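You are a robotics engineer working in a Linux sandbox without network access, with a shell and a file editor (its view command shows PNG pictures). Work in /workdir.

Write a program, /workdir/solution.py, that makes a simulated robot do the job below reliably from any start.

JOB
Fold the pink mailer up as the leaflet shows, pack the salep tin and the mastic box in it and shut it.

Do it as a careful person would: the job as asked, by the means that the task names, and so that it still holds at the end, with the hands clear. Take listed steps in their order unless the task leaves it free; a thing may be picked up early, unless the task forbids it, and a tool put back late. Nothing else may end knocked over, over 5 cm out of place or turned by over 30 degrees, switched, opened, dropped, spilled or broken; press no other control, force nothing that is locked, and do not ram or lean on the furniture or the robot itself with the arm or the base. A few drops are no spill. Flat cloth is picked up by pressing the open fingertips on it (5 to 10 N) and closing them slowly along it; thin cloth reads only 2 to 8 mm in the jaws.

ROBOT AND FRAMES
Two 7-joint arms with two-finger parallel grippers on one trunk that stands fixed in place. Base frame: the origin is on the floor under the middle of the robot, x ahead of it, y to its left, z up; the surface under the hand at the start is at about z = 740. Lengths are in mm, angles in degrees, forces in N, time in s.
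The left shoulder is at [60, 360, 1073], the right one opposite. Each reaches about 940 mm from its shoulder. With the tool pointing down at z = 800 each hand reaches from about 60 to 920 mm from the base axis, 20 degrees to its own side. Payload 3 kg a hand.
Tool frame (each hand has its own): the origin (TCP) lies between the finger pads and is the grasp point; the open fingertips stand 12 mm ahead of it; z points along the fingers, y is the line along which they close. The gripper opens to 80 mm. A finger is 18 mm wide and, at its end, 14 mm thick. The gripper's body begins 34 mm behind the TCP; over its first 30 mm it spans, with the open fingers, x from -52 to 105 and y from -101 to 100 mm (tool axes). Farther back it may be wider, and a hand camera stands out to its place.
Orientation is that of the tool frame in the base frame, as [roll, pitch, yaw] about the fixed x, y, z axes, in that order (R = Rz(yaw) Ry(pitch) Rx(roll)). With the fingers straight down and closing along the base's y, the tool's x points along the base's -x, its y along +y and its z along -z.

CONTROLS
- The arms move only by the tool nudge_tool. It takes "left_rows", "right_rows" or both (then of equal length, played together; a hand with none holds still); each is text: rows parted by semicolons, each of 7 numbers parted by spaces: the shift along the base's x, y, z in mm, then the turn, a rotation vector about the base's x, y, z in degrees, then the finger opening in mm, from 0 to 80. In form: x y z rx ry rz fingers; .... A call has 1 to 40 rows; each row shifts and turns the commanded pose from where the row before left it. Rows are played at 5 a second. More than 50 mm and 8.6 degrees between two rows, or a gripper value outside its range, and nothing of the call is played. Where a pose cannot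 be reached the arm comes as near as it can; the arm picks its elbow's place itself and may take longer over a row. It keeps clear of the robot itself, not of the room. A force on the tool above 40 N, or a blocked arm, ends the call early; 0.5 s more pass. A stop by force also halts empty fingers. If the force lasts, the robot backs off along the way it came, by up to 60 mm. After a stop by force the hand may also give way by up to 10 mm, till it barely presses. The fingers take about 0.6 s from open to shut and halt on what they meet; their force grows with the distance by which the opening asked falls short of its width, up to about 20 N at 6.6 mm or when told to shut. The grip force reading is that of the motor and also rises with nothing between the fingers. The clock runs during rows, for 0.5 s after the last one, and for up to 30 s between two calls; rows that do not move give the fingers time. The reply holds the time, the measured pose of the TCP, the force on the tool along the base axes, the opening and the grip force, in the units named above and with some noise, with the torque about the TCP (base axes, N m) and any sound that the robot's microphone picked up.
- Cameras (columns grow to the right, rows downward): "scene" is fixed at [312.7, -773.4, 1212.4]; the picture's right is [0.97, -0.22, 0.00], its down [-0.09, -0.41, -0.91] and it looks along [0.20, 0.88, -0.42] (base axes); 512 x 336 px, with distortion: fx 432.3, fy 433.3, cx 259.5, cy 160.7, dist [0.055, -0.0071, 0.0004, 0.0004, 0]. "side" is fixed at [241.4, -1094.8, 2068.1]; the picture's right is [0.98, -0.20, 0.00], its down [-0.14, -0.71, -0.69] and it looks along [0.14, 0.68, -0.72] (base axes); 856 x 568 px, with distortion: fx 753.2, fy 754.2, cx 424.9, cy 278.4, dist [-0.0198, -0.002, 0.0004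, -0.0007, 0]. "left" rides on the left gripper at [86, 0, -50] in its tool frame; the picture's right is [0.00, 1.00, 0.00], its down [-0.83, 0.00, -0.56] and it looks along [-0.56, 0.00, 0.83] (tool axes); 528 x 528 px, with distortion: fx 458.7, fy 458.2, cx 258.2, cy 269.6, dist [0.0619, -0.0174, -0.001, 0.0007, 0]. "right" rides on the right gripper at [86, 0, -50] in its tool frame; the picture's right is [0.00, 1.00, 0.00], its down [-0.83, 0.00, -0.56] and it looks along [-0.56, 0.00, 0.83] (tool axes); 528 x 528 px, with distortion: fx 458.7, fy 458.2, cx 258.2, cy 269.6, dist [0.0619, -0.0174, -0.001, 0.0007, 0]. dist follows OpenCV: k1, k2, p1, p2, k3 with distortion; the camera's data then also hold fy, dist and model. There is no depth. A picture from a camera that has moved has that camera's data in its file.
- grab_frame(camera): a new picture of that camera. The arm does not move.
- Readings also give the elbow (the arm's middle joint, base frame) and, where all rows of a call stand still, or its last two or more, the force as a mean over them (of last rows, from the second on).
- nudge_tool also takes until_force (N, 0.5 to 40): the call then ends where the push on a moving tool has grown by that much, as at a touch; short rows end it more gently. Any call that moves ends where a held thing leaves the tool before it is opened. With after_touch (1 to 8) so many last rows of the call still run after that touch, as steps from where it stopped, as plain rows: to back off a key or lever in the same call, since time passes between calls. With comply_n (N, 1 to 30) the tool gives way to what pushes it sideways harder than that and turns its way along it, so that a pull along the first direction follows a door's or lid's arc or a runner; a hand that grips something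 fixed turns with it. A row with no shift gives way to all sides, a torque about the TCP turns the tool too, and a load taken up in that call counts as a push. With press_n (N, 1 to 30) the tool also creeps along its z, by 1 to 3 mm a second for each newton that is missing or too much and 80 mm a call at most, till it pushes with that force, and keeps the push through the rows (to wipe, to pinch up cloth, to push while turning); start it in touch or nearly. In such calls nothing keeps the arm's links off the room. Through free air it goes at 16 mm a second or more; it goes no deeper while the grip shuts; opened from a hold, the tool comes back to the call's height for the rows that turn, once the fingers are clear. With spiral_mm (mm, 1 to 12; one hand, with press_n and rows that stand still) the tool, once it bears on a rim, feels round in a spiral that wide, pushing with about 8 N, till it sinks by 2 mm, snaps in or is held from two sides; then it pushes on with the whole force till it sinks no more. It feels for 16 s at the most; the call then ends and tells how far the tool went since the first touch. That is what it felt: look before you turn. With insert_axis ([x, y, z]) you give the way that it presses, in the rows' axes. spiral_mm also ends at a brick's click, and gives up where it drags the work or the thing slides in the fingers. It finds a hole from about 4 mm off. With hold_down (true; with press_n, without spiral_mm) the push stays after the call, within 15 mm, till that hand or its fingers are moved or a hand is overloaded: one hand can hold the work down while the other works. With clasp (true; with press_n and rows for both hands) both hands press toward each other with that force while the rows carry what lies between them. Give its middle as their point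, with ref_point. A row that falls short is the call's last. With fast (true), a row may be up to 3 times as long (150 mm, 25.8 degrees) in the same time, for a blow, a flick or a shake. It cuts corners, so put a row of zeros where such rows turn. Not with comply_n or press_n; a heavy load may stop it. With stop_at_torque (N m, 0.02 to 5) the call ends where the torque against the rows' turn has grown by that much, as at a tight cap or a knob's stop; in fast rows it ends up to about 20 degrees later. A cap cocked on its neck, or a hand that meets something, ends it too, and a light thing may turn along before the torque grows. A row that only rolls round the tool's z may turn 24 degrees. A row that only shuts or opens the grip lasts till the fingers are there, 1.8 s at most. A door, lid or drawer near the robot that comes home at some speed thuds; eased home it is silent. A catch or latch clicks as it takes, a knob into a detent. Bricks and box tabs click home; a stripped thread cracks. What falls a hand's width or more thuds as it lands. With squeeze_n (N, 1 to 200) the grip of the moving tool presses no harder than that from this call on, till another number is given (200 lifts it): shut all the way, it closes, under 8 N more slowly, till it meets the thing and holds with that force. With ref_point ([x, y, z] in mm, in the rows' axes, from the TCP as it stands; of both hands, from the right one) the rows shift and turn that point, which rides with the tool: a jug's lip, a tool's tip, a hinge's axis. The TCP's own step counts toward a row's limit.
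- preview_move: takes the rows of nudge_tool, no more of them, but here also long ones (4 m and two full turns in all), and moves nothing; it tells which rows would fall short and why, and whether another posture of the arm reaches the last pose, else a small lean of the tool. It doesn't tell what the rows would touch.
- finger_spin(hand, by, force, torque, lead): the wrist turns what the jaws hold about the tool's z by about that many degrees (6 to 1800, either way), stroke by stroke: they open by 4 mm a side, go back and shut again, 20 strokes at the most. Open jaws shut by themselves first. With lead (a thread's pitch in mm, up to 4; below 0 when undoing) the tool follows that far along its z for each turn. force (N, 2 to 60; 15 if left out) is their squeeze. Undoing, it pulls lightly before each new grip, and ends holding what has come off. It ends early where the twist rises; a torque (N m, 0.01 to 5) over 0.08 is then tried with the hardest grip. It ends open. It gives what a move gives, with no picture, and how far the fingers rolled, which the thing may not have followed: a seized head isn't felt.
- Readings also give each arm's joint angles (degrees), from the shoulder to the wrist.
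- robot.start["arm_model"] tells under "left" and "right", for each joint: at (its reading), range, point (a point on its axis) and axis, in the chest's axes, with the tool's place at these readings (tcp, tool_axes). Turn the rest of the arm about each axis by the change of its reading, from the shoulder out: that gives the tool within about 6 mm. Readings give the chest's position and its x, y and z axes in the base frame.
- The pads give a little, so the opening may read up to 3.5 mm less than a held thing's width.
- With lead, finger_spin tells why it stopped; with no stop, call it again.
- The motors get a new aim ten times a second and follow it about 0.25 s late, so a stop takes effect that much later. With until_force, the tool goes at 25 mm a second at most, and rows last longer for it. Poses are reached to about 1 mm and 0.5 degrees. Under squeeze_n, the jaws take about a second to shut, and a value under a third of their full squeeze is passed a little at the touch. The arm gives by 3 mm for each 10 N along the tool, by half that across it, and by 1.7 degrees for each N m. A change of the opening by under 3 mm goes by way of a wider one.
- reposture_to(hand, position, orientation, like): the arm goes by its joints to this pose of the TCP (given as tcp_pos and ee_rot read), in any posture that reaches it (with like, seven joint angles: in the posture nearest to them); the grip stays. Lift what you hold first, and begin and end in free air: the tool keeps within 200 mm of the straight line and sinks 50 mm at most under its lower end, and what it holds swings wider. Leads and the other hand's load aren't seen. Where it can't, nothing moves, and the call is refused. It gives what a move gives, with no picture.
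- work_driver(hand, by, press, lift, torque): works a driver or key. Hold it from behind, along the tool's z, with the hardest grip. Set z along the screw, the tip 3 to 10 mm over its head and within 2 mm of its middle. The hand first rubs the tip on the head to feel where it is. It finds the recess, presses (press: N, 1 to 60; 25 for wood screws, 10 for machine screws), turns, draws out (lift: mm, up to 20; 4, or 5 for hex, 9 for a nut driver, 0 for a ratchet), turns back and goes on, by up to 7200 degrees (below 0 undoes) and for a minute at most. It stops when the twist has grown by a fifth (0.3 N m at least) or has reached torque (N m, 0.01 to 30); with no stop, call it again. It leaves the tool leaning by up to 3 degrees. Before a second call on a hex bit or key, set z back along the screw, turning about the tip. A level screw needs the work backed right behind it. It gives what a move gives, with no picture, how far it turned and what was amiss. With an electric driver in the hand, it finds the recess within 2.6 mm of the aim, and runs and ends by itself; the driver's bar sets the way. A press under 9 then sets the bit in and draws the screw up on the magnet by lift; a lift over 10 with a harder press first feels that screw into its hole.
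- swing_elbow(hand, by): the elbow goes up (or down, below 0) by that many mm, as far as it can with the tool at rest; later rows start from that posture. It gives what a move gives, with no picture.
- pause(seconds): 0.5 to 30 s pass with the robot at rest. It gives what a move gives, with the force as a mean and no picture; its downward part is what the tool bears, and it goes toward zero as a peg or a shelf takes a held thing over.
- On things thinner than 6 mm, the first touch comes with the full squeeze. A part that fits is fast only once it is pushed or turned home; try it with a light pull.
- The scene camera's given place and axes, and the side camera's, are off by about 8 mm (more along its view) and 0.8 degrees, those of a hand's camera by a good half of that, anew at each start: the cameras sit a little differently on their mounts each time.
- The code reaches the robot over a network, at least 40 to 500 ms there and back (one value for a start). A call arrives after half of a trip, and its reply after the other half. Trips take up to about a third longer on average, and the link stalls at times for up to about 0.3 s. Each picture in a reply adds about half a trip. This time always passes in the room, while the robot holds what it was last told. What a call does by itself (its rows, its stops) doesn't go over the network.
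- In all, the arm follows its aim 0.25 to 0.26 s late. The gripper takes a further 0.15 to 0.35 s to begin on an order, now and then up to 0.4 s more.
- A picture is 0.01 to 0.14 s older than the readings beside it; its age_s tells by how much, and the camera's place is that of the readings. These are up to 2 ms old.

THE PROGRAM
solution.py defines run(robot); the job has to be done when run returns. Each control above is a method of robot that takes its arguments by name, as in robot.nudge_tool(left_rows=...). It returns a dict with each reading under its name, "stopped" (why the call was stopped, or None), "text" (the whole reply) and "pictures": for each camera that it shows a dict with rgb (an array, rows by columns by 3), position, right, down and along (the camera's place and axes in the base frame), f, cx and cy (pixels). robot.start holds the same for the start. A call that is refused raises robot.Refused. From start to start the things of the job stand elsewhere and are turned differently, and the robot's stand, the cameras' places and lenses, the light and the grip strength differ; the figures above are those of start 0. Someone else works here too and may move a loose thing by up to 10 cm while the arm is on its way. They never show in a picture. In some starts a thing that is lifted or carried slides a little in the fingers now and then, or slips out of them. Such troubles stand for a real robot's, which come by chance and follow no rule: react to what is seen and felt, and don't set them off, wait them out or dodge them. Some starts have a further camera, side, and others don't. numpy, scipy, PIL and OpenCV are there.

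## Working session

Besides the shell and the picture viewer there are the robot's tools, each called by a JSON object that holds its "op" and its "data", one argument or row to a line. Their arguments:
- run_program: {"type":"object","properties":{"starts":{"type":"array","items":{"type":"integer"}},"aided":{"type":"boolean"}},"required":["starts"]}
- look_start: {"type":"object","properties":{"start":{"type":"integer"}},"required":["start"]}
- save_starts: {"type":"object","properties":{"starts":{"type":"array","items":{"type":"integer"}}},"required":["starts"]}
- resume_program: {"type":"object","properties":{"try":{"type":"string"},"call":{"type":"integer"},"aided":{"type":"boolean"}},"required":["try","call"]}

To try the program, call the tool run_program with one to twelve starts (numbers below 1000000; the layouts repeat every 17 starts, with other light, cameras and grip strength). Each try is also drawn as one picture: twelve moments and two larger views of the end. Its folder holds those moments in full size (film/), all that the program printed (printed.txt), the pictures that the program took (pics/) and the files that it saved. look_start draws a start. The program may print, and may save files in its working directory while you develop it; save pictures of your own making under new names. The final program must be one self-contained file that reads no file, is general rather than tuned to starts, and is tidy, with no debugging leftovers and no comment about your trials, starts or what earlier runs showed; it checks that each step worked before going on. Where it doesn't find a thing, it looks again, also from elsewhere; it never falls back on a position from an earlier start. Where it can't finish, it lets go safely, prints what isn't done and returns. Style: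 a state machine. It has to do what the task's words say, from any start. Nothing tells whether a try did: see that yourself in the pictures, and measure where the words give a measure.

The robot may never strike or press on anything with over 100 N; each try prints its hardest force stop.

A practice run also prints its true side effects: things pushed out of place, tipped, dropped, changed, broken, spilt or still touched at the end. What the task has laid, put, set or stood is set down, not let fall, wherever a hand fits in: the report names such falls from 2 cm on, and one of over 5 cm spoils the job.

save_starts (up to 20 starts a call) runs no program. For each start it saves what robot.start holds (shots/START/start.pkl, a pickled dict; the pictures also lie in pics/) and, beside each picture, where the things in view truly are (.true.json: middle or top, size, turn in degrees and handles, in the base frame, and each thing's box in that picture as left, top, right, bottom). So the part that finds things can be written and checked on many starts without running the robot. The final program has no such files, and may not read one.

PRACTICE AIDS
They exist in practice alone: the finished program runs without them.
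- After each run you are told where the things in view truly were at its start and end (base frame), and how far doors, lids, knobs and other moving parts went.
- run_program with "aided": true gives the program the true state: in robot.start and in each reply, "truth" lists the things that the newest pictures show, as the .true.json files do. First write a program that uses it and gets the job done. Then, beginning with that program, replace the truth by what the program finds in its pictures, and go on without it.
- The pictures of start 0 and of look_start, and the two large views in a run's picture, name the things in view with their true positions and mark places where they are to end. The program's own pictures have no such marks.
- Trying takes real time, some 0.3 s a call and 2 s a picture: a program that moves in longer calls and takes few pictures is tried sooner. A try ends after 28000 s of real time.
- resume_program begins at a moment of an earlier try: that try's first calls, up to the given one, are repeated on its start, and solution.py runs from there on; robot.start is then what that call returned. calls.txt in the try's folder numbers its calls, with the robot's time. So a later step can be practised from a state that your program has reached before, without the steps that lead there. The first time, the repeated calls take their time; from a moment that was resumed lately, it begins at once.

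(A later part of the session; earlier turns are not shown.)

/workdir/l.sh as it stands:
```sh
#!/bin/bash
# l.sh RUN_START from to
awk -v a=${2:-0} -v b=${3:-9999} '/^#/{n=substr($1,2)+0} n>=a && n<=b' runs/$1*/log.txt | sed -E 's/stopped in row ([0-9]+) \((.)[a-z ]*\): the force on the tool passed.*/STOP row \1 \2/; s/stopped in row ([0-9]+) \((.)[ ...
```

View /workdir/runs/053_start15/film.png

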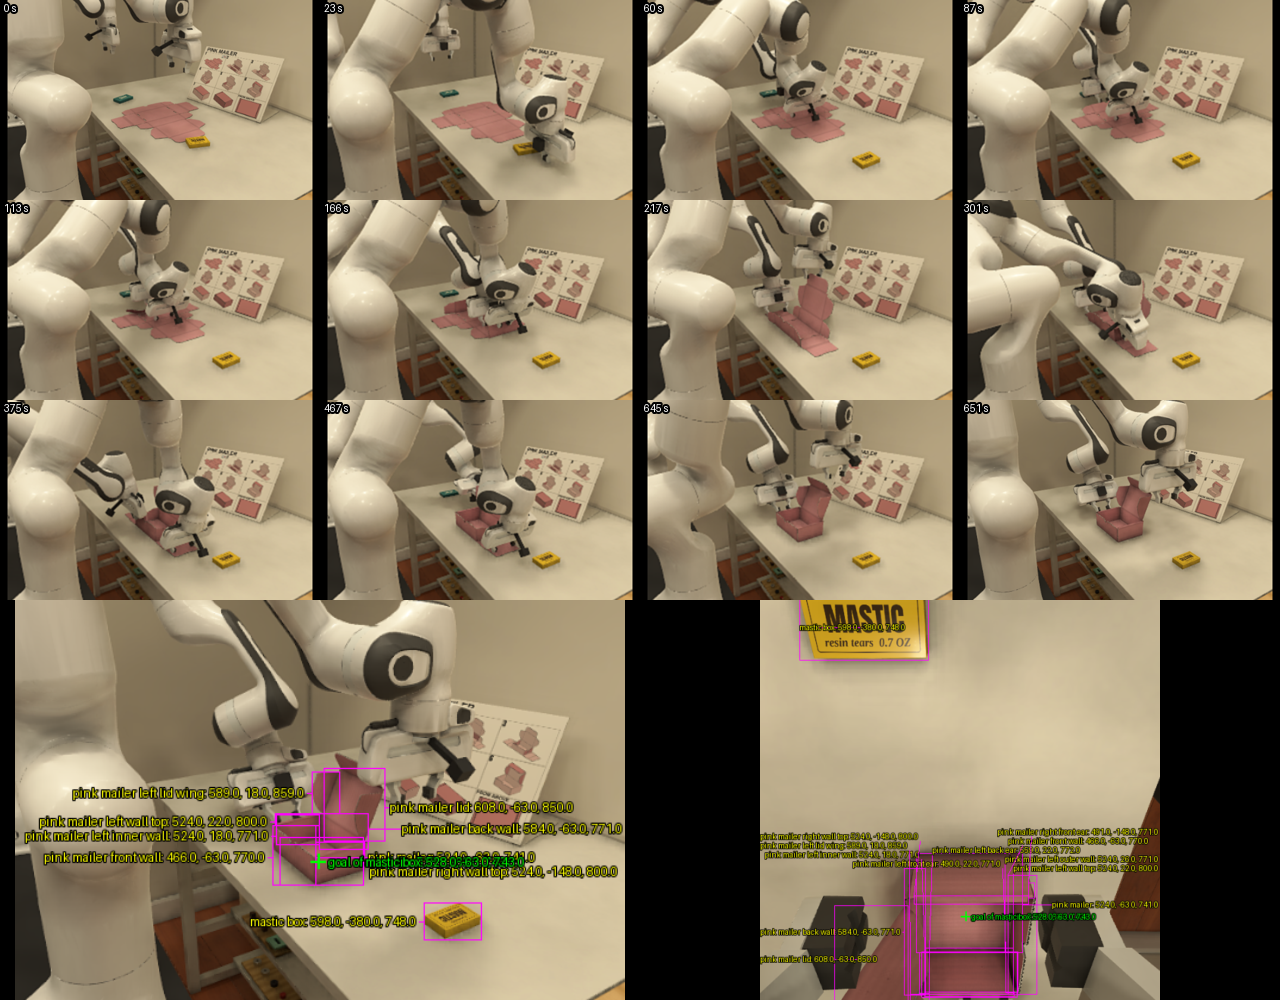

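```bash
cd /workdir; W=220 ./l.sh 053_start15 140 | grep -v bear | sed -E 's/\| m /|/'
```

```text
140 front_ear L[-137.4 -94.8 34.8] f[-0.7 -0.2 -0.3] g0 | F=81 lfe=-10 rfe=84 lbe=83 rbe=82 |517 -59 y-90 
141 front_ear L[-120.8 -34.0 35.0] f[-0.3 -0.9 -0.4] g0 | F=88 lfe=62 rfe=84 lbe=83 rbe=82 |517 -60 y-90 
142 front_ear L[-70.9 -27.0 38.1] f[0.7 0.2 0.8] g0 | F=84 B=89 lfe=145 rfe=84 lbe=83 rbe=82 |517 -60 y-90 
143 dwell | F=84 B=89 lfe=144 rfe=84 lbe=83 rbe=82 |517 -60 y-90 
144 front_ear L[-118.3 -32.1 35.2] f[-0.3 0.8 0.9] g0 | F=84 lfe=84 rfe=84 lbe=83 rbe=82 |517 -60 y-90 
145 front_ear L[-65.6 -89.1 53.7] f[0.5 0.1 -0.6] g0 | F=84 lfe=84 rfe=84 lbe=83 rbe=82 |517 -60 y-90 
146 front_ear L[-65.5 -67.9 54.4] f[-0.1 -0.6 -0.8] g0 | F=92 B=89 lfe=84 rfe=84 lbe=83 rbe=82 |517 -60 y-90 
147 front_ear L[-65.8 -87.0 54.0] f[0.2 -0.0 -0.3] g0 | F=88 lfe=84 rfe=84 lbe=83 rbe=82 |517 -60 y-90 
148 front_ear L[-65.9 -87.0 98.7] f[-0.5 0.8 -0.4] g0 | F=88 lfe=84 rfe=84 lbe=83 rbe=82 |517 -60 y-90 
149 side L[-228.0 0.2 37.2] f[-0.6 -0.9 0.6] g0 | lfe=84 rfe=84 lbe=83 rbe=82 |517 -60 y-90 
150 touch L[-226.9 0.3 12.6] f[0.7 0.4 0.3] g0 | lfe=84 rfe=84 lbe=83 rbe=82 |517 -60 y-90 
151 touch L[-226.9 0.3 12.6] f[1.0 0.6 2.0] g0 | lfe=84 rfe=84 lbe=83 rbe=82 |517 -60 y-90 
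152 pry L[-223.4 -0.5 12.5] f[-2.6 0.1 2.3] g0 | lfe=84 rfe=84 lbe=83 rbe=82 |517 -60 y-90 
error -0.1 load 1.5
156 side L[-216.1 -2.1 50.6] f[-2.4 -0.6 0.4] g0 | lfe=84 rfe=84 lbe=83 rbe=82 lo=10 lt=10 li=9 |518 -60 y-90 
157 side L[-192.9 -2.6 86.8] f[0.3 -0.1 0.0] g0 | lfe=84 rfe=84 lbe=83 rbe=82 lo=5 lt=-2 li=-1 |518 -60 y-90 
158 side L[-232.3 -1.8 16.4] f[0.1 0.4 0.4] g0 | lfe=84 rfe=84 lbe=83 rbe=82 lo=5 lt=-2 li=-1 |518 -60 y-90 
159 side L[-216.2 -1.9 40.1] f[-7.2 -1.5 2.9] g0 | lfe=84 rfe=84 lbe=83 rbe=82 lo=8 lt=9 li=9 |518 -60 y-90 
160 side L[-193.0 -1.8 72.4] f[-2.2 0.4 0.6] g0 | lfe=84 rfe=84 lbe=83 rbe=82 lo=28 lt=12 li=10 |518 -60 y-90 
161 side L[-153.2 -1.5 103.0] f[-1.2 -0.0 1.2] g0 | lfe=85 rfe=84 lbe=85 rbe=82 lo=56 lt=9 li=8 |518 -60 743 y-90 t1 
162 side L[-121.9 -1.9 108.7] f[-0.8 -0.7 -1.0] g40 | lfe=89 rfe=84 lbe=89 rbe=82 lo=87 lt=7 li=5 |518 -60 y-90 
163 side L[-105.7 -2.6 99.7] f[-1.8 -1.3 0.8] g65 | lfe=90 rfe=84 lbe=90 rbe=82 lo=90 lt=30 li=13 |518 -60 743 y-90 t1 
164 side L[-91.5 -2.4 76.8] f[-1.1 2.2 1.9] g66 | F=86 lfe=90 rfe=84 lbe=90 rbe=82 lo=90 lt=64 li=12 |518 -60 y-90 
165 side L[-72.2 -3.3 57.9] f[0.1 -1.1 1.5] g55 | F=86 B=86 lfe=90 lbe=90 rbe=82 lo=90 lt=95 li=10 |518 -60 y-90 
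166 leave R[213.7 -0.2 55.7] f[-0.5 1.2 -0.2] g69 | F=86 B=86 lfe=89 lbe=90 lo=89 lt=96 li=9 |518 -60 y-90 
167 side L[-69.6 -3.8 41.5] f[0.8 1.8 1.7] g41 | F=86 B=86 lfe=90 lbe=90 lo=90 lt=99 li=34 |518 -55 y-91 
168 side L[-75.1 -4.1 33.4] f[-1.0 0.1 0.7] g28 | F=86 B=86 lfe=90 lbe=90 lo=90 lt=98 li=55 |518 -56 y-91 
169 side L[-77.8 -4.3 35.1] f[-0.1 -1.3 -0.6] g25 | F=86 B=86 lfe=90 lbe=90 lo=90 lt=98 li=60 |521 -61 y-90 
170 side L[-80.9 -5.2 36.1] f[0.6 -1.0 2.9] g19 | F=86 B=86 lfe=89 lbe=89 lo=89 lt=88 li=76 |522 -60 y-90 
171 side L[-85.3 -5.0 37.3] f[-0.0 -0.2 3.6] g9 | F=86 B=86 lfe=90 rfe=84 lbe=90 lo=90 lt=70 li=110 |522 -60 y-90 
172 side L[-85.3 -5.0 37.3] f[0.0 0.8 2.6] g9 | F=86 B=86 lfe=90 rfe=84 lbe=90 lo=90 lt=70 li=110 |522 -60 y-90 
173 side L[-85.2 -4.9 36.0] f[-0.3 -1.5 7.7] g9 | F=86 B=86 lfe=90 rfe=84 lbe=90 lo=90 lt=80 li=100 |522 -60 y-90 heard: click, click
174 side L[-85.5 -4.6 33.7] f[-0.2 -1.5 8.1] g9 | F=86 B=86 lfe=90 rfe=84 lbe=90 lo=90 lt=80 li=100 |522 -61 y-90 
175 side L[-85.4 -4.5 31.1] f[0.6 0.7 11.2] g9 | F=86 B=86 lfe=90 rfe=84 lbe=90 lo=90 lt=81 li=99 |522 -61 y-90 
176 side L[-85.4 -4.5 31.0] f[0.5 -0.0 17.8] g9 | F=86 B=86 lfe=90 rfe=84 lbe=90 lo=90 lt=81 li=99 |522 -61 y-90 
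177 side L[-85.4 -4.4 30.1] f[-0.9 -2.1 22.8] g9 | F=86 B=86 lfe=90 rfe=84 lbe=90 lo=90 lt=90 li=91 |522 -61 y-90 
178 side L[-85.0 -4.0 30.4] f[-0.5 -0.5 0.4] g70 | F=86 B=86 lfe=90 rfe=84 lbe=89 lo=90 lt=88 li=91 |522 -61 y-90 
179 side L[-86.5 -4.9 109.8] f[-0.5 -0.6 0.3] g70 | F=86 lfe=90 rfe=84 lbe=89 lo=90 lt=88 li=91 |522 -61 y-90 
180 run | F=86 lfe=90 rfe=84 lbe=89 lo=90 lt=88 li=91 |522 -61 y-90 scene
181 run | F=86 lfe=90 rfe=84 lbe=89 lo=90 lt=88 li=91 |522 -61 y-90 left
182 reset L[-391.1 18.4 229.9] f[-0.1 0.5 -1.1] g70 | F=86 B=86 T=2 rfe=84 rbe=81 lt=88 li=91 |522 -61 y-90 
posture [103.4 16.6 -100.2 137.7 22.3 47.6 -102.9]
183 reset L[-391.0 17.9 230.0] f[-1.6 0.0 -0.1] g70 | F=86 B=86 T=2 rfe=84 rbe=81 lt=88 li=91 |522 -61 y-90 
posture [7.9 -3.1 -4.4 138.5 -0.2 44.8 -86.2]
184 hold_strip R[183.0 0.5 39.5] f[0.5 -0.1 -0.3] g69 | F=86 B=86 T=2 rfe=84 rbe=81 lt=88 li=91 |522 -61 y-90 
185 hold R[183.0 0.5 17.7] f[-1.4 -0.3 2.2] g69 | F=86 B=86 T=2 rfe=84 lbe=89 rbe=81 li=91 |522 -61 y-90 
193 wing L[-128.3 106.7 98.3] f[-0.2 0.3 0.5] g36 | rfe=84 lbe=89 rbe=81 lo=90 lt=88 li=91 |522 -61 y-90 
194 wing L[-121.2 72.7 98.8] f[-2.8 1.8 1.7] g35 | LID=6 lfe=90 rfe=84 lbe=90 rbe=81 lo=90 lt=88 li=91 lw=19 |521 -61 y-90 t1 
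195 wing L[-93.9 55.3 107.3] f[-1.5 2.2 0.8] g36 | LID=6 lfe=90 rfe=84 lbe=90 rbe=81 lo=90 lt=88 li=91 ro=5 lw=69 |521 -61 749 y-90 t5 
196 wing L[-77.5 56.8 109.6] f[-3.6 0.0 2.9] g36 | B=91 LID=2 rfe=84 lbe=90 rbe=81 lo=90 lt=88 li=91 ro=6 lw=113 |521 -62 750 y-90 t6 
197 wing L[-66.2 58.4 109.2] f[-2.5 0.1 1.2] g36 | B=91 LID=-1 rfe=84 lbe=90 rbe=81 lo=90 lt=88 li=91 ro=8 lw=133 |521 -62 753 y-90 t8 
198 wing L[-65.4 58.7 108.9] f[-0.3 -0.5 0.3] g16 | B=85 rfe=84 lbe=89 rbe=81 lo=90 lt=88 li=91 ro=8 lw=138 |521 -62 753 y-90 t8 
199 wing L[-65.9 58.5 109.2] f[-1.0 0.9 -0.1] g35 | B=85 rfe=84 lbe=89 rbe=81 lo=90 lt=88 li=91 ro=7 lw=123 |521 -62 752 y-90 t7 
200 wing L[-143.9 57.4 105.7] f[0.3 -0.0 0.7] g35 | lfe=90 rfe=84 lbe=89 rbe=81 lo=90 lt=88 li=91 lw=81 |521 -61 y-90 
201 reset L[-391.0 19.0 230.8] f[0.4 0.8 0.1] g35 | F=86 B=85 T=2 rfe=84 lbe=89 rbe=81 li=91 |521 -61 y-90 
posture [-1.8 -3.3 5.4 138.7 0.2 44.5 -86.4]
202 hold_wall L[-98.4 -20.4 93.1] f[0.1 -0.2 0.4] g35 | F=86 lfe=90 rfe=84 lbe=89 rbe=81 lo=90 lt=88 li=91 lw=81 |521 -61 y-90 
203 hold L[-98.3 -20.5 71.0] f[-0.3 0.3 0.4] g35 | F=86 lfe=90 rfe=84 lbe=89 rbe=81 lo=90 lt=88 li=91 lw=81 |521 -61 y-90 
208 leave R[211.1 -0.7 56.3] f[0.4 1.1 -0.9] g69 | F=86 lfe=90 rfe=84 lbe=90 rbe=81 lo=90 lt=88 li=91 lw=81 |521 -61 y-90 
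209 reset R[269.9 18.8 231.4] f[-0.3 0.3 -0.3] g69 | F=86 B=85 T=2 lfe=90 rfe=84 lbe=90 rbe=81 lo=90 lt=88 li=91 lw=81 |521 -61 y-90 
posture [-1.7 -3.2 5.2 138.5 0.6 44.8 -86.9]
210 reset R[269.1 18.8 230.0] f[-0.1 0.0 -0.1] g69 | F=86 B=85 T=2 lfe=90 rfe=84 lbe=90 rbe=81 lo=90 lt=88 li=91 lw=81 |521 -61 y-90 
posture [91.0 67.2 -98.8 132.8 67.5 80.7 -131.5]
211 side R[227.5 -0.6 37.5] f[-0.2 -0.8 -0.7] g0 | F=86 B=85 lfe=90 lbe=90 lo=90 lt=88 li=91 lw=81 |521 -61 y-90 
212 touch R[226.5 -0.5 12.7] f[-1.3 0.3 0.4] g0 | F=86 B=85 lfe=90 lbe=90 lo=90 lt=88 li=91 lw=81 |521 -61 y-90 
213 touch R[226.7 -0.3 12.6] f[0.2 0.6 5.4] g0 | F=86 B=85 lfe=90 lbe=90 lo=90 lt=88 li=91 lw=81 |521 -61 y-90 
214 pry R[223.2 -0.4 12.7] f[4.1 -1.1 4.5] g0 | F=86 B=85 lfe=90 lbe=90 lo=90 lt=88 li=91 lw=81 |521 -62 y-90 
error -0.0 load 1.2
217 side R[216.0 -1.4 50.6] f[2.2 -0.7 0.8] g0 | F=86 B=85 lfe=90 rfe=84 lbe=90 lo=90 lt=88 li=91 ro=10 rt=11 ri=10 lw=81 |522 -61 y-90 
218 side R[192.3 -2.0 87.0] f[0.5 -0.1 -0.1] g0 | F=86 lfe=90 rfe=84 lbe=90 lo=90 lt=88 li=91 ro=5 rt=-2 ri=-1 lw=81 |522 -61 y-90 
219 side R[231.5 -1.9 16.5] f[0.6 -0.6 -0.5] g0 | F=86 B=85 lfe=90 lbe=90 lo=90 lt=88 li=91 ro=5 rt=-2 ri=-1 lw=81 |522 -61 y-90 
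220 side R[215.0 -1.4 40.6] f[7.3 0.6 3.4] g0 | F=86 B=85 lfe=90 rfe=84 lbe=90 lo=90 lt=88 li=91 ro=6 rt=12 ri=12 lw=81 |522 -61 y-90 
221 side R[192.1 -1.7 72.2] f[0.7 0.5 0.4] g0 | F=86 lfe=90 rfe=84 lbe=90 rbe=81 lo=90 lt=88 li=91 ro=27 rt=14 ri=12 lw=81 |522 -61 y-90 
222 side R[152.6 -1.8 102.6] f[1.1 -0.4 -0.6] g0 | lfe=90 rfe=84 lbe=90 rbe=84 lo=90 lt=88 li=91 ro=57 rt=10 ri=8 lw=81 |522 -61 y-90 
223 side R[120.5 -2.7 109.3] f[-0.2 -0.7 1.1] g39 | lfe=90 rfe=89 lbe=90 rbe=89 lo=90 lt=88 li=91 ro=87 rt=8 ri=6 lw=81 |522 -62 y-90 
224 side R[104.3 -2.4 98.3] f[1.7 2.2 1.5] g65 | lfe=90 rfe=90 lbe=90 rbe=90 lo=90 lt=88 li=91 ro=90 rt=31 ri=14 lw=81 |522 -62 y-90 
225 side R[90.0 -2.0 76.3] f[1.1 2.6 1.4] g65 | lfe=90 rfe=90 lbe=90 rbe=90 lo=90 lt=88 li=91 ro=90 rt=64 ri=14 lw=81 |522 -62 y-90 
226 side R[71.4 -3.0 56.9] f[0.1 0.3 1.8] g56 | F=86 lfe=90 rfe=89 lbe=90 rbe=89 lo=90 lt=88 li=91 ro=88 rt=94 ri=13 lw=81 |522 -62 y-90 
227 leave L[-128.6 -22.5 105.5] f[-0.3 1.2 -0.2] g35 | F=86 lfe=89 rfe=89 rbe=89 lo=90 lt=88 li=91 ro=88 rt=94 ri=13 lw=81 |522 -62 y-90 
228 side R[70.7 -4.4 41.1] f[0.7 1.0 2.4] g41 | F=86 B=85 lfe=90 rfe=89 rbe=89 lo=90 lt=88 li=91 ro=88 rt=96 ri=39 lw=80 |522 -65 y-89 
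229 side R[76.4 -4.6 33.4] f[0.8 1.2 2.0] g27 | F=86 B=85 lfe=90 rfe=89 rbe=90 lo=90 lt=88 li=91 ro=89 rt=96 ri=60 lw=80 |521 -63 y-89 
230 side R[78.5 -4.3 35.0] f[0.5 -0.0 0.4] g25 | F=86 B=85 lfe=90 rfe=89 rbe=89 lo=90 lt=88 li=91 ro=89 rt=96 ri=62 lw=80 |524 -60 y-89 
231 side R[80.1 -4.8 35.7] f[0.3 -0.3 2.2] g20 | F=86 B=86 lfe=90 rfe=89 rbe=89 lo=90 lt=88 li=91 ro=89 rt=89 ri=75 lw=80 |525 -62 y-89 
232 side R[85.1 -5.4 36.8] f[0.6 -0.7 2.0] g9 | F=86 lfe=90 rfe=90 lbe=89 rbe=90 lo=90 lt=88 li=91 ro=90 rt=68 ri=112 lw=80 |526 -61 y-90 
233 side R[84.9 -5.2 36.7] f[0.3 -0.7 3.0] g9 | F=86 lfe=90 rfe=90 lbe=89 rbe=90 lo=90 lt=88 li=91 ro=90 rt=69 ri=111 lw=80 |525 -61 y-90 
234 side R[85.2 -5.1 35.7] f[-0.6 -0.3 8.1] g9 | F=86 lfe=90 rfe=90 lbe=89 rbe=90 lo=90 lt=88 li=91 ro=90 rt=77 ri=103 lw=80 |526 -60 y-90 
235 side R[85.3 -5.2 33.6] f[-1.3 0.9 8.9] g9 | F=86 lfe=90 rfe=90 lbe=89 rbe=90 lo=90 lt=88 li=91 ro=90 rt=80 ri=100 lw=80 |526 -60 y-90 heard: click, click
236 side R[85.0 -5.4 31.4] f[-0.1 -1.3 10.5] g9 | F=86 lfe=90 rfe=90 lbe=89 rbe=90 lo=90 lt=88 li=91 ro=90 rt=81 ri=99 lw=80 |526 -60 y-90 
237 side R[85.1 -5.4 31.3] f[-0.8 0.0 17.3] g9 | F=86 lfe=90 rfe=90 lbe=89 rbe=90 lo=90 lt=88 li=91 ro=90 rt=81 ri=99 lw=80 |526 -60 y-90 
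238 side R[85.5 -5.3 30.1] f[1.2 -0.4 22.6] g9 | F=86 lfe=90 rfe=90 lbe=89 rbe=90 lo=90 lt=88 li=91 ro=90 rt=91 ri=90 lw=80 |526 -60 y-90 
239 side R[85.1 -4.8 30.4] f[-0.7 0.1 -0.5] g70 | F=86 lfe=90 rfe=90 lbe=89 rbe=89 lo=90 lt=88 li=91 ro=90 rt=90 ri=90 lw=80 |525 -60 y-90 
240 side R[86.8 -5.0 110.5] f[-0.2 0.6 -0.2] g70 | lfe=90 rfe=90 lbe=89 rbe=89 lo=90 lt=88 li=91 ro=90 rt=90 ri=90 lw=80 |525 -60 y-90 
241 reset R[270.4 14.9 230.6] f[0.9 0.2 -0.1] g70 | F=86 B=86 T=2 lfe=90 lbe=89 lo=90 lt=88 li=91 rt=90 lw=80 |525 -60 y-90 
posture [91.9 60.4 -97.7 133.1 62.9 75.6 -129.8]
242 reset R[269.9 15.0 230.3] f[-0.1 0.5 0.4] g70 | F=86 B=86 T=2 lfe=90 lbe=89 lo=90 lt=88 li=91 rt=90 lw=80 |525 -60 y-90 
posture [5.7 -3.1 -2.1 138.5 -0.2 44.7 -86.1]
243 hold_wall L[-98.8 -21.1 94.2] f[-0.7 0.1 0.1] g35 | F=86 B=86 T=2 lfe=90 lbe=89 lo=90 lt=88 li=91 rt=90 ri=90 lw=80 |525 -60 y-90 
244 hold L[-98.5 -20.7 71.6] f[-0.8 -0.1 0.1] g35 | F=86 B=86 T=2 lfe=90 lbe=89 lo=90 lt=88 li=91 rt=90 ri=90 lw=80 |525 -60 y-90 
250 wing R[128.4 107.7 99.6] f[0.8 -0.9 -0.2] g36 | F=86 B=85 lfe=90 lbe=90 rbe=89 lo=90 lt=88 li=91 ro=90 rt=90 lw=80 |525 -60 y-90 
251 wing R[120.3 74.9 99.4] f[3.5 1.2 -0.5] g36 | F=86 lfe=90 lbe=90 rbe=89 lo=90 lt=88 li=91 ro=90 rt=90 ri=90 lw=80 rw=33 |524 -60 y-90 t1 
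252 wing R[90.2 60.5 107.2] f[0.3 1.1 -1.2] g36 | LID=2 lfe=90 lbe=90 rbe=89 lo=90 lt=88 li=91 ro=90 rt=90 ri=90 lw=80 rw=85 |522 -62 746 y-91 t3 
253 wing R[73.7 60.5 109.6] f[2.4 -0.1 0.3] g36 | LID=2 lfe=90 lbe=90 rbe=89 lo=90 lt=88 li=91 ro=90 rt=90 ri=90 lw=80 rw=122 |523 -62 747 y-91 t4 
254 wing R[62.6 60.4 109.1] f[1.0 -0.6 0.2] g36 | LID=-3 lfe=90 lbe=90 rbe=89 lo=90 lt=88 li=91 ro=90 rt=90 ri=90 lw=80 rw=138 |524 -62 744 y-90 t2 
255 wing R[63.0 59.5 109.4] f[0.6 -0.7 0.1] g15 | B=85 LID=1 lfe=90 lbe=90 rbe=89 lo=90 lt=88 li=91 rt=89 ri=90 lw=80 rw=157 |524 -62 y-90 
256 wing R[63.1 59.7 109.4] f[0.5 0.5 0.5] g36 | B=85 lfe=90 lbe=90 rbe=89 lo=90 lt=88 li=91 rt=89 ri=90 lw=80 rw=141 |524 -62 y-90 
257 wing R[142.8 58.5 105.3] f[0.0 0.9 -0.5] g36 | F=86 lfe=90 lbe=90 rbe=89 lo=90 lt=88 li=91 ro=90 rt=89 ri=90 lw=80 rw=92 |524 -62 y-90 
258 reset R[269.0 15.9 230.2] f[1.5 0.8 0.1] g36 | F=86 B=85 LID=-1 T=2 lfe=90 lbe=90 lo=90 lt=88 li=91 rt=89 ri=90 lw=80 |524 -62 y-90 
posture [-0.5 -3.2 3.9 138.7 0.4 44.4 -86.6]
259 reset R[268.2 15.7 230.3] f[0.3 -0.0 0.0] g36 | F=86 B=85 LID=-1 T=2 lfe=90 lbe=90 lo=90 lt=88 li=91 rt=89 ri=90 lw=80 |524 -62 y-90 
posture [-89.5 35.6 95.8 135.7 -43.3 57.3 -55.2]
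260 tuck R[-0.5 76.4 255.8] f[-0.1 -0.4 -0.7] g50 | F=86 B=85 LID=-1 T=2 lfe=90 lbe=90 lo=90 lt=88 li=91 ri=90 lw=80 rw=92 |524 -62 y-90 
261 tuck R[0.2 77.2 211.0] f[0.5 0.1 -0.6] g50 | F=86 B=85 LID=-1 T=2 lfe=90 lbe=90 lo=90 lt=88 li=91 ri=90 lw=80 rw=92 |524 -62 y-90 
262 tuck R[0.3 76.8 211.3] f[0.2 0.1 0.2] g2 | F=86 B=85 T=1 lfe=90 lbe=90 lo=90 lt=88 li=91 ri=90 lw=80 rw=92 |524 -62 y-90 
263 tuck R[0.6 90.3 195.2] f[0.9 -2.0 3.5] g2 | F=86 B=84 LID=-21 T=55 lfe=90 lbe=90 lo=90 lt=88 li=91 rt=89 lw=80 rw=92 |525 -62 y-90 
264 tuck R[0.5 99.1 177.7] f[-1.1 -1.9 4.4] g2 | F=86 B=84 LID=-32 T=81 lfe=90 lbe=90 lo=90 lt=88 li=91 rt=89 lw=80 rw=92 |525 -62 y-90 
265 tuck R[0.6 107.7 154.3] f[-1.4 1.5 3.9] g2 | F=86 B=84 LID=-43 T=107 lfe=90 lbe=90 rbe=89 lo=90 lt=88 li=91 lw=80 rw=92 |525 -62 y-90 
266 dwell | F=86 B=84 LID=-43 T=107 lfe=90 lbe=89 rbe=89 lo=90 lt=88 li=91 lw=80 rw=92 |525 -63 y-90 
267 tuck R[-0.7 80.5 199.1] f[-0.2 0.5 1.8] g2 | F=86 B=84 LID=-15 T=51 lfe=90 lbe=90 lo=90 lt=88 li=91 rt=89 lw=80 rw=92 |524 -63 y-90 
268 tuck R[-1.3 80.8 198.7] f[-0.1 -0.1 0.8] g49 | F=86 B=84 LID=-18 T=52 lfe=90 lbe=90 lo=90 lt=88 li=91 rt=89 lw=80 rw=92 |524 -63 y-90 
269 tuck R[148.4 60.9 268.7] f[-0.3 0.2 -0.2] g49 | F=86 B=84 LID=-18 T=52 lfe=90 lbe=90 lo=90 lt=88 li=91 ri=90 lw=80 rw=92 |524 -63 y-90 
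270 reset R[267.3 14.4 230.0] f[0.7 -0.1 -0.9] g49 | F=86 B=84 LID=-18 lfe=90 rfe=89 lbe=90 lo=90 lt=88 li=91 rt=89 ri=90 lw=80 |524 -63 y-90 
posture [-92.6 26.7 97.3 137.3 -34.3 51.5 -61.8]
271 reset R[266.5 15.7 229.8] f[-0.3 0.0 -1.1] g49 | F=86 B=84 LID=-18 lfe=90 rfe=89 lbe=90 lo=90 lt=88 li=91 rt=89 ri=90 lw=80 |524 -63 y-90 
posture [0.2 -3.1 3.4 138.6 0.1 44.5 -86.4]
272 run | F=86 B=84 LID=-18 lfe=90 rfe=89 lbe=90 lo=90 lt=88 li=91 rt=89 ri=90 lw=80 |524 -63 y-90 scene
273 run | F=86 B=84 LID=-18 lfe=90 rfe=89 lbe=90 lo=90 lt=88 li=91 rt=89 ri=90 lw=80 |524 -63 y-90 right
```

```bash
cd /workdir; W=220 ./l.sh 053_start4 118 | grep -v bear | sed -E 's/\| m /|/' | grep -v -E "reset|posture" | head -120
```

```text
118 front_ear L[-70.2 -27.5 37.7] f[-0.5 0.0 1.0] g0 | F=83 B=82 lfe=144 rfe=-12 lbe=83 rbe=-13 |488 59 y-90 
119 dwell | F=83 B=82 lfe=144 rfe=-12 lbe=83 rbe=-13 |488 59 y-90 
120 front_ear L[-117.1 -33.2 34.4] f[0.4 -0.3 0.0] g0 | F=83 lfe=84 rfe=-12 lbe=83 rbe=-13 |488 59 y-90 
121 front_ear L[-117.1 -32.7 78.7] f[0.6 -0.1 -1.1] g0 | F=83 lfe=84 rfe=-12 lbe=83 rbe=-13 |488 59 y-90 
124 hold_strip L[-183.7 -0.9 39.7] f[0.5 -1.2 -1.3] g70 | lfe=84 rfe=-12 lbe=83 rbe=-13 |488 59 y-90 
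125 hold L[-183.3 -0.5 17.5] f[1.3 0.7 2.7] g70 | lfe=84 rfe=-12 lbe=83 rbe=-13 |488 59 y-90 
129 leave R[211.0 -0.8 55.1] f[-0.6 -0.4 0.3] g69 | lfe=84 rfe=-12 lbe=83 rbe=-13 |488 59 y-90 
132 back_ear R[143.7 41.8 41.9] f[-0.1 0.6 0.0] g78 | B=82 lfe=84 rfe=-12 lbe=83 rbe=-13 |488 59 y-90 
133 back_ear R[31.4 19.1 42.3] f[1.2 0.5 0.1] g36 | F=80 B=82 lfe=84 rfe=-12 lbe=83 rbe=143 |488 59 y-90 
134 dwell | F=80 B=82 lfe=84 rfe=-12 lbe=83 rbe=142 |488 59 y-90 
135 back_ear R[77.8 2.0 41.9] f[-0.2 -0.4 0.1] g51 | F=80 B=81 lfe=84 rfe=-12 lbe=83 rbe=83 |488 59 y-90 
136 back_ear R[87.7 22.7 44.4] f[-0.2 0.2 0.4] g30 | B=81 lfe=84 rfe=-12 lbe=83 rbe=83 |488 59 y-90 
137 back_ear R[86.9 22.3 44.1] f[-1.1 0.8 -0.5] g3 | B=81 lfe=84 rfe=-12 lbe=83 rbe=88 |488 59 y-90 
138 back_ear R[86.8 15.7 37.1] f[2.3 1.1 1.9] g3 | B=91 lfe=84 rfe=-12 lbe=83 rbe=88 |487 59 y-90 
139 back_ear R[86.0 15.8 37.4] f[-0.0 -0.3 0.0] g35 | B=89 lfe=84 rfe=-12 lbe=83 rbe=83 |487 59 y-90 
140 back_ear R[87.0 15.7 82.4] f[0.1 -0.0 -0.1] g35 | B=89 lfe=84 rfe=-12 lbe=83 rbe=83 |487 59 y-90 
141 front_ear R[136.7 -95.7 34.8] f[0.2 0.4 0.5] g0 | F=80 lfe=84 rfe=-12 lbe=83 rbe=83 |487 59 y-90 
142 front_ear R[119.8 -35.5 35.5] f[0.9 -0.9 0.7] g0 | F=88 lfe=84 rfe=63 lbe=83 rbe=83 |488 59 y-90 
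143 front_ear R[70.7 -29.3 38.2] f[-0.2 0.2 0.4] g0 | F=83 B=89 lfe=84 rfe=146 lbe=83 rbe=83 |488 59 y-90 
144 dwell | F=83 B=89 lfe=84 rfe=146 lbe=83 rbe=83 |488 59 y-90 
145 front_ear R[118.5 -33.9 35.8] f[-0.2 0.0 0.3] g0 | F=83 lfe=84 rfe=85 lbe=83 rbe=83 |488 59 y-90 
146 front_ear R[65.3 -90.9 55.8] f[0.8 0.8 -1.0] g0 | F=83 lfe=84 rfe=85 lbe=83 rbe=83 |488 59 y-90 
147 front_ear R[65.0 -69.6 54.5] f[-0.9 -0.5 -0.5] g0 | F=90 B=89 lfe=84 rfe=85 lbe=83 rbe=83 |488 59 y-90 
148 front_ear R[65.0 -88.5 54.6] f[0.5 -0.7 0.1] g0 | F=88 lfe=84 rfe=85 lbe=83 rbe=83 |488 59 y-90 
149 front_ear R[65.5 -87.8 98.8] f[0.0 1.4 0.0] g0 | F=88 lfe=84 rfe=85 lbe=83 rbe=83 |488 59 y-90 
150 side R[228.2 1.7 37.8] f[-0.7 0.2 -0.4] g0 | lfe=84 rfe=85 lbe=83 rbe=83 |488 59 y-90 
151 touch R[227.9 -0.2 12.6] f[0.0 0.4 0.1] g0 | lfe=84 rfe=85 lbe=83 rbe=83 |488 59 y-90 
152 touch R[227.9 -0.2 12.6] f[0.3 -1.2 2.0] g0 | lfe=84 rfe=85 lbe=83 rbe=83 |488 59 y-90 
153 pry R[225.5 -0.0 12.6] f[4.8 -0.4 4.3] g0 | lfe=84 rfe=85 lbe=83 rbe=83 |488 59 y-90 
error -0.0 load 2.7
158 side R[215.9 -0.0 49.8] f[2.7 0.1 0.7] g0 | lfe=84 rfe=85 lbe=83 rbe=83 ro=9 rt=11 ri=10 |488 59 y-90 
159 side R[193.3 -1.3 86.6] f[2.7 -1.5 0.9] g0 | lfe=84 rfe=85 lbe=83 rbe=83 ro=27 rt=15 ri=14 |488 59 y-90 
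160 side R[232.8 -1.6 15.5] f[0.2 1.2 0.7] g0 | lfe=84 rfe=85 lbe=83 rbe=83 ro=6 rt=-2 ri=-1 |488 59 y-90 
161 side R[215.9 -0.8 39.4] f[8.7 -1.3 2.7] g0 | lfe=84 rfe=85 lbe=83 rbe=83 ro=12 rt=6 ri=6 |488 59 y-90 
162 side R[193.0 -1.4 72.4] f[1.4 0.2 0.3] g0 | lfe=84 rfe=85 lbe=83 rbe=83 ro=30 rt=10 ri=10 |488 59 y-90 
163 side R[153.3 -0.7 103.7] f[0.6 -0.1 0.5] g0 | lfe=84 rfe=85 lbe=83 rbe=85 lo=2 ro=56 rt=8 ri=7 |488 59 744 y-90 t2 
164 side R[121.9 -1.8 109.2] f[0.3 -0.3 -0.3] g40 | lfe=84 rfe=89 lbe=83 rbe=89 ro=87 rt=6 ri=5 |488 59 y-90 
165 side R[105.7 -1.4 98.6] f[2.1 0.3 0.7] g65 | lfe=84 rfe=90 lbe=83 rbe=90 ro=90 rt=31 ri=13 |488 59 743 y-90 t1 
166 side R[91.6 -1.5 76.2] f[-0.0 -0.3 2.8] g65 | F=87 lfe=84 rfe=90 lbe=83 rbe=90 ro=90 rt=65 ri=12 |488 59 y-90 
167 side R[73.5 -2.3 57.2] f[0.2 -0.5 1.3] g56 | F=87 B=86 lfe=84 rfe=89 rbe=89 ro=89 rt=96 ri=10 |488 59 y-90 
168 leave L[-211.9 -0.8 56.3] f[0.2 0.1 0.3] g70 | F=87 B=86 rfe=89 rbe=89 ro=89 rt=97 ri=10 |488 59 y-90 
169 side R[73.8 -4.4 40.8] f[1.1 -0.5 2.8] g34 | F=87 B=86 rfe=90 rbe=90 ro=90 rt=99 ri=42 |489 57 y-90 
170 side R[76.6 -5.0 32.7] f[-0.5 -0.1 0.7] g26 | F=87 B=86 rfe=89 rbe=89 ro=89 rt=98 ri=60 |489 56 y-90 
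171 side R[76.8 -4.8 34.6] f[1.1 -0.4 -0.4] g26 | F=87 B=86 lfe=84 rfe=89 rbe=89 ro=89 rt=98 ri=60 |492 58 y-89 
172 side R[79.8 -5.8 35.5] f[0.9 -0.7 0.5] g21 | F=87 B=86 lfe=84 rfe=89 rbe=89 ro=89 rt=92 ri=71 |493 57 y-89 
173 side R[81.6 -5.3 36.4] f[0.1 -0.6 1.4] g15 | F=87 B=86 rfe=90 rbe=90 lo=1 ro=90 rt=74 ri=96 |492 55 y-89 
174 side R[82.4 -5.1 35.8] f[-0.8 -0.8 -0.2] g14 | F=87 B=86 lfe=84 rfe=90 rbe=90 ro=90 rt=73 ri=98 |492 56 y-90 
175 side R[82.4 -5.0 35.4] f[0.7 -1.2 6.7] g14 | F=87 B=86 lfe=84 rfe=90 rbe=90 ro=90 rt=74 ri=98 |492 56 y-90 
176 side R[82.3 -4.6 33.6] f[2.1 -1.8 8.9] g14 | F=87 B=86 lfe=84 rfe=90 rbe=90 ro=90 rt=73 ri=98 |492 56 y-90 
177 side R[82.3 -4.5 32.2] f[0.8 -3.7 14.4] g14 | F=87 B=86 lfe=84 rfe=89 rbe=89 ro=89 rt=73 ri=99 |492 56 y-90 
178 side R[82.3 -4.4 32.1] f[2.3 -3.4 19.5] g14 | F=87 B=86 lfe=84 rfe=89 rbe=89 ro=89 rt=73 ri=99 |492 56 y-90 
179 side R[82.2 -5.4 31.9] f[2.2 -2.6 28.8] g14 | F=87 B=86 lfe=84 rfe=89 rbe=89 ro=89 rt=73 ri=99 |493 56 y-90 
180 side R[82.5 -5.0 32.3] f[-0.3 1.2 3.1] g69 | F=87 B=86 lfe=84 rfe=89 rbe=89 ro=89 rt=73 ri=99 |493 56 y-90 
181 side R[82.9 -6.5 110.5] f[-0.4 -0.4 -0.1] g69 | F=87 B=86 rfe=89 rbe=89 ro=89 rt=74 ri=99 |493 56 y-90 
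182 run | F=87 B=86 rfe=89 rbe=89 ro=89 rt=74 ri=99 |493 56 y-90 scene
183 run | F=87 B=86 rfe=89 rbe=89 ro=89 rt=74 ri=99 |493 56 y-90 right
186 hold_strip L[-183.0 -0.1 39.0] f[0.5 -0.1 -0.5] g70 | F=87 B=86 T=1 lfe=84 lbe=82 rt=74 ri=99 |493 56 y-90 
187 hold L[-183.6 0.7 17.8] f[-0.2 -0.2 3.0] g70 | F=87 B=86 T=1 lfe=84 lbe=82 rbe=89 ri=99 |493 56 y-90 
191 wing R[128.0 105.1 98.3] f[0.2 -0.2 0.4] g35 | lfe=84 lbe=82 rbe=84 ro=51 rt=56 ri=58 |493 56 y-90 
192 wing R[121.6 73.6 99.7] f[3.7 2.4 1.8] g35 | LID=7 lfe=84 rfe=85 lbe=82 rbe=87 ro=51 rt=57 ri=58 rw=19 |491 56 743 y-90 t1 
193 wing R[95.9 56.1 107.7] f[2.2 2.2 0.7] g35 | LID=6 lfe=84 rfe=85 lbe=82 rbe=88 lo=5 ro=51 rt=59 ri=60 rw=65 |491 57 749 y-90 t5 
194 wing R[78.2 57.7 110.0] f[5.3 0.3 2.9] g35 | B=90 LID=3 lfe=84 lbe=83 rbe=87 lo=6 ro=51 rt=59 ri=60 rw=106 |491 57 751 y-90 t6 
195 wing R[65.7 59.8 109.4] f[3.0 0.1 0.6] g35 | B=86 LID=2 lfe=84 lbe=83 rbe=83 lo=8 ro=51 rt=57 ri=59 rw=123 |491 57 754 y-90 t8 
196 wing R[66.7 59.6 109.9] f[2.8 0.8 2.1] g16 | B=83 LID=2 lfe=84 lbe=83 rbe=83 lo=8 ro=51 rt=57 ri=58 rw=132 |491 57 753 y-90 t8 
197 wing R[66.1 59.3 109.3] f[0.9 -0.6 0.7] g36 | B=83 lfe=84 lbe=83 rbe=83 lo=8 ro=51 rt=57 ri=58 rw=117 |491 57 754 y-90 t8 
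198 wing R[144.8 58.3 104.7] f[0.3 -0.0 0.2] g36 | lfe=84 rfe=85 lbe=83 rbe=83 ro=51 rt=57 ri=58 rw=77 |491 57 y-90 
200 hold_wall R[99.1 -21.8 94.2] f[0.9 0.4 0.3] g36 | F=87 lfe=84 rfe=85 lbe=83 rbe=83 ro=51 rt=57 ri=58 rw=77 |492 57 y-90 
201 hold R[99.8 -21.9 74.5] f[1.6 -1.5 7.2] g36 | F=87 lfe=84 rfe=85 lbe=83 rbe=81 ro=50 rt=59 ri=59 rw=77 |492 57 y-90 
203 leave L[-211.0 -1.1 57.4] f[0.3 -0.4 0.3] g70 | F=87 lfe=84 rfe=85 lbe=83 rbe=81 ro=49 rt=62 ri=56 rw=77 |492 57 y-90 
206 side L[-227.5 -0.4 37.9] f[0.2 -0.8 -0.7] g0 | F=87 B=86 rfe=85 rbe=82 ro=48 rt=64 ri=55 rw=77 |492 57 y-90 
207 touch L[-227.1 -0.3 12.5] f[-1.1 0.7 0.8] g0 | F=87 B=86 rfe=85 rbe=83 ro=48 rt=64 ri=55 rw=77 |492 57 y-90 
208 touch L[-227.1 -0.3 12.5] f[0.3 0.3 1.4] g0 | F=87 B=86 rfe=85 rbe=83 ro=48 rt=64 ri=55 rw=77 |492 57 y-90 
209 touch L[-227.1 -0.3 12.5] f[-0.2 -0.3 5.4] g0 | F=87 B=86 rfe=85 rbe=83 ro=48 rt=65 ri=55 rw=77 |492 57 y-90 
210 pry L[-224.2 -0.1 12.4] f[-3.3 0.0 4.7] g0 | F=87 B=87 rfe=85 rbe=83 ro=48 rt=65 ri=55 rw=77 |492 57 y-90 
error 0.4 load 1.0
213 side L[-216.7 0.4 50.4] f[-2.8 -0.6 -0.2] g0 | F=87 B=87 rfe=85 lbe=83 rbe=84 lo=11 lt=9 li=8 ro=48 rt=65 ri=55 rw=77 |492 57 y-90 
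214 side L[-193.2 -0.2 87.7] f[-1.7 0.9 1.1] g0 | F=87 rfe=85 lbe=83 rbe=84 lo=29 lt=13 li=12 ro=48 rt=65 ri=55 rw=77 |492 57 y-90 
215 side L[-232.2 0.5 15.4] f[-0.5 -0.3 0.9] g0 | F=87 B=87 rfe=85 rbe=84 lo=6 lt=-1 li=-1 ro=48 rt=65 ri=55 rw=77 |492 57 y-90 
216 side L[-214.8 0.1 40.3] f[-5.6 -1.1 2.1] g0 | F=87 lfe=84 rfe=85 lbe=83 rbe=84 lo=14 lt=6 li=5 ro=48 rt=66 ri=55 rw=77 |492 57 y-90 
217 side L[-192.5 0.3 72.2] f[-2.1 -0.4 0.9] g0 | F=87 lfe=84 rfe=85 lbe=83 rbe=84 lo=31 lt=10 li=9 ro=48 rt=66 ri=55 rw=77 |492 57 y-90 
218 side L[-152.9 0.1 103.2] f[-1.0 0.6 0.0] g0 | lfe=85 rfe=85 lbe=85 rbe=84 lo=57 lt=9 li=8 ro=48 rt=66 ri=54 rw=77 |492 57 y-90 t1 
219 side L[-121.1 -1.1 109.2] f[-0.1 0.3 -0.8] g39 | lfe=89 rfe=85 lbe=89 rbe=84 lo=87 lt=6 li=6 ro=48 rt=66 ri=54 rw=77 |492 58 y-90 
220 side L[-104.9 -1.2 98.8] f[-2.1 1.5 0.3] g65 | lfe=90 rfe=85 lbe=90 rbe=84 lo=90 lt=32 li=13 ro=48 rt=66 ri=54 rw=77 |492 58 743 y-90 t1 
221 side L[-91.0 -0.9 76.6] f[-2.1 -0.1 1.2] g65 | lfe=90 rfe=85 lbe=90 rbe=84 lo=90 lt=65 li=11 ro=48 rt=66 ri=54 rw=77 |492 58 y-90 
222 side L[-72.7 -1.4 57.1] f[-0.2 0.0 1.6] g55 | lfe=89 rfe=84 lbe=89 rbe=84 lo=88 lt=97 li=9 ro=47 rt=66 ri=54 rw=77 |492 58 y-90 
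223 leave R[129.8 -22.7 113.2] f[0.2 0.2 -0.3] g36 | F=87 lfe=89 rfe=84 lbe=89 lo=88 lt=98 li=9 ro=47 rt=64 ri=55 rw=76 |492 58 y-90 
224 side L[-70.0 -3.0 40.4] f[-0.0 0.1 1.9] g42 | F=87 B=87 lfe=89 rfe=84 lbe=89 lo=88 lt=98 li=36 ro=47 rt=64 ri=55 rw=76 |492 62 y-91 
225 side L[-77.4 -3.9 32.8] f[0.5 0.3 0.3] g25 | F=87 B=87 lfe=89 rfe=84 lbe=89 lo=89 lt=98 li=61 ro=47 rt=64 ri=55 rw=76 |493 59 y-90 
226 side L[-77.2 -3.8 34.7] f[1.3 0.2 0.9] g39 | F=87 B=87 lfe=89 rfe=84 lbe=89 lo=89 lt=95 li=55 ro=47 rt=63 ri=55 rw=76 |495 57 y-91 
227 side L[-80.2 -4.1 35.3] f[-2.0 -0.7 1.6] g20 | F=87 B=87 lfe=89 rfe=84 lbe=89 lo=89 lt=89 li=74 ro=47 rt=63 ri=55 rw=76 |495 58 y-90 
228 side L[-82.5 -4.7 36.5] f[0.1 -0.7 2.9] g15 | F=87 B=86 lfe=90 rfe=84 lbe=90 lo=90 lt=74 li=96 ro=47 rt=63 ri=55 rw=76 |496 60 y-90 
229 side L[-82.6 -4.7 36.5] f[0.0 -0.8 3.5] g15 | F=87 B=86 lfe=90 rfe=84 lbe=90 lo=90 lt=74 li=96 ro=47 rt=63 ri=55 rw=76 |496 60 y-90 
230 side L[-82.8 -4.7 36.5] f[0.3 -1.4 10.5] g15 | F=87 B=86 lfe=90 rfe=84 lbe=90 lo=90 lt=74 li=96 ro=47 rt=63 ri=55 rw=76 |496 60 y-90 
231 side L[-82.9 -4.7 33.2] f[1.0 -1.1 9.0] g15 | F=87 B=86 lfe=89 rfe=84 lbe=89 lo=89 lt=75 li=97 ro=47 rt=63 ri=55 rw=76 |496 60 y-90 
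232 side L[-83.1 -4.7 31.9] f[0.1 -0.6 12.5] g15 | F=87 B=86 lfe=89 rfe=84 lbe=89 lo=89 lt=74 li=98 ro=47 rt=63 ri=55 rw=76 |496 60 y-90 
233 side L[-83.1 -4.7 31.9] f[-1.0 -1.0 20.3] g15 | F=87 B=86 lfe=89 rfe=84 lbe=89 lo=89 lt=74 li=98 ro=47 rt=63 ri=55 rw=76 |496 60 y-90 
234 side L[-83.1 -4.7 31.8] f[-1.1 -2.5 28.3] g15 | F=87 B=86 lfe=89 rfe=84 lbe=89 lo=89 lt=74 li=98 ro=47 rt=63 ri=55 rw=76 |496 60 y-90 
235 side L[-83.2 -4.5 32.1] f[0.2 -0.4 1.0] g69 | F=87 B=86 lfe=89 rfe=84 lbe=89 lo=89 lt=74 li=97 ro=47 rt=63 ri=55 rw=76 |496 60 y-90 
236 side L[-86.8 -6.0 109.7] f[0.2 0.7 0.1] g69 | lfe=84 rfe=84 lbe=83 rbe=83 lo=51 lt=57 li=57 ro=47 rt=62 ri=55 rw=76 |496 57 y-90 
FAILED lo = 51
```

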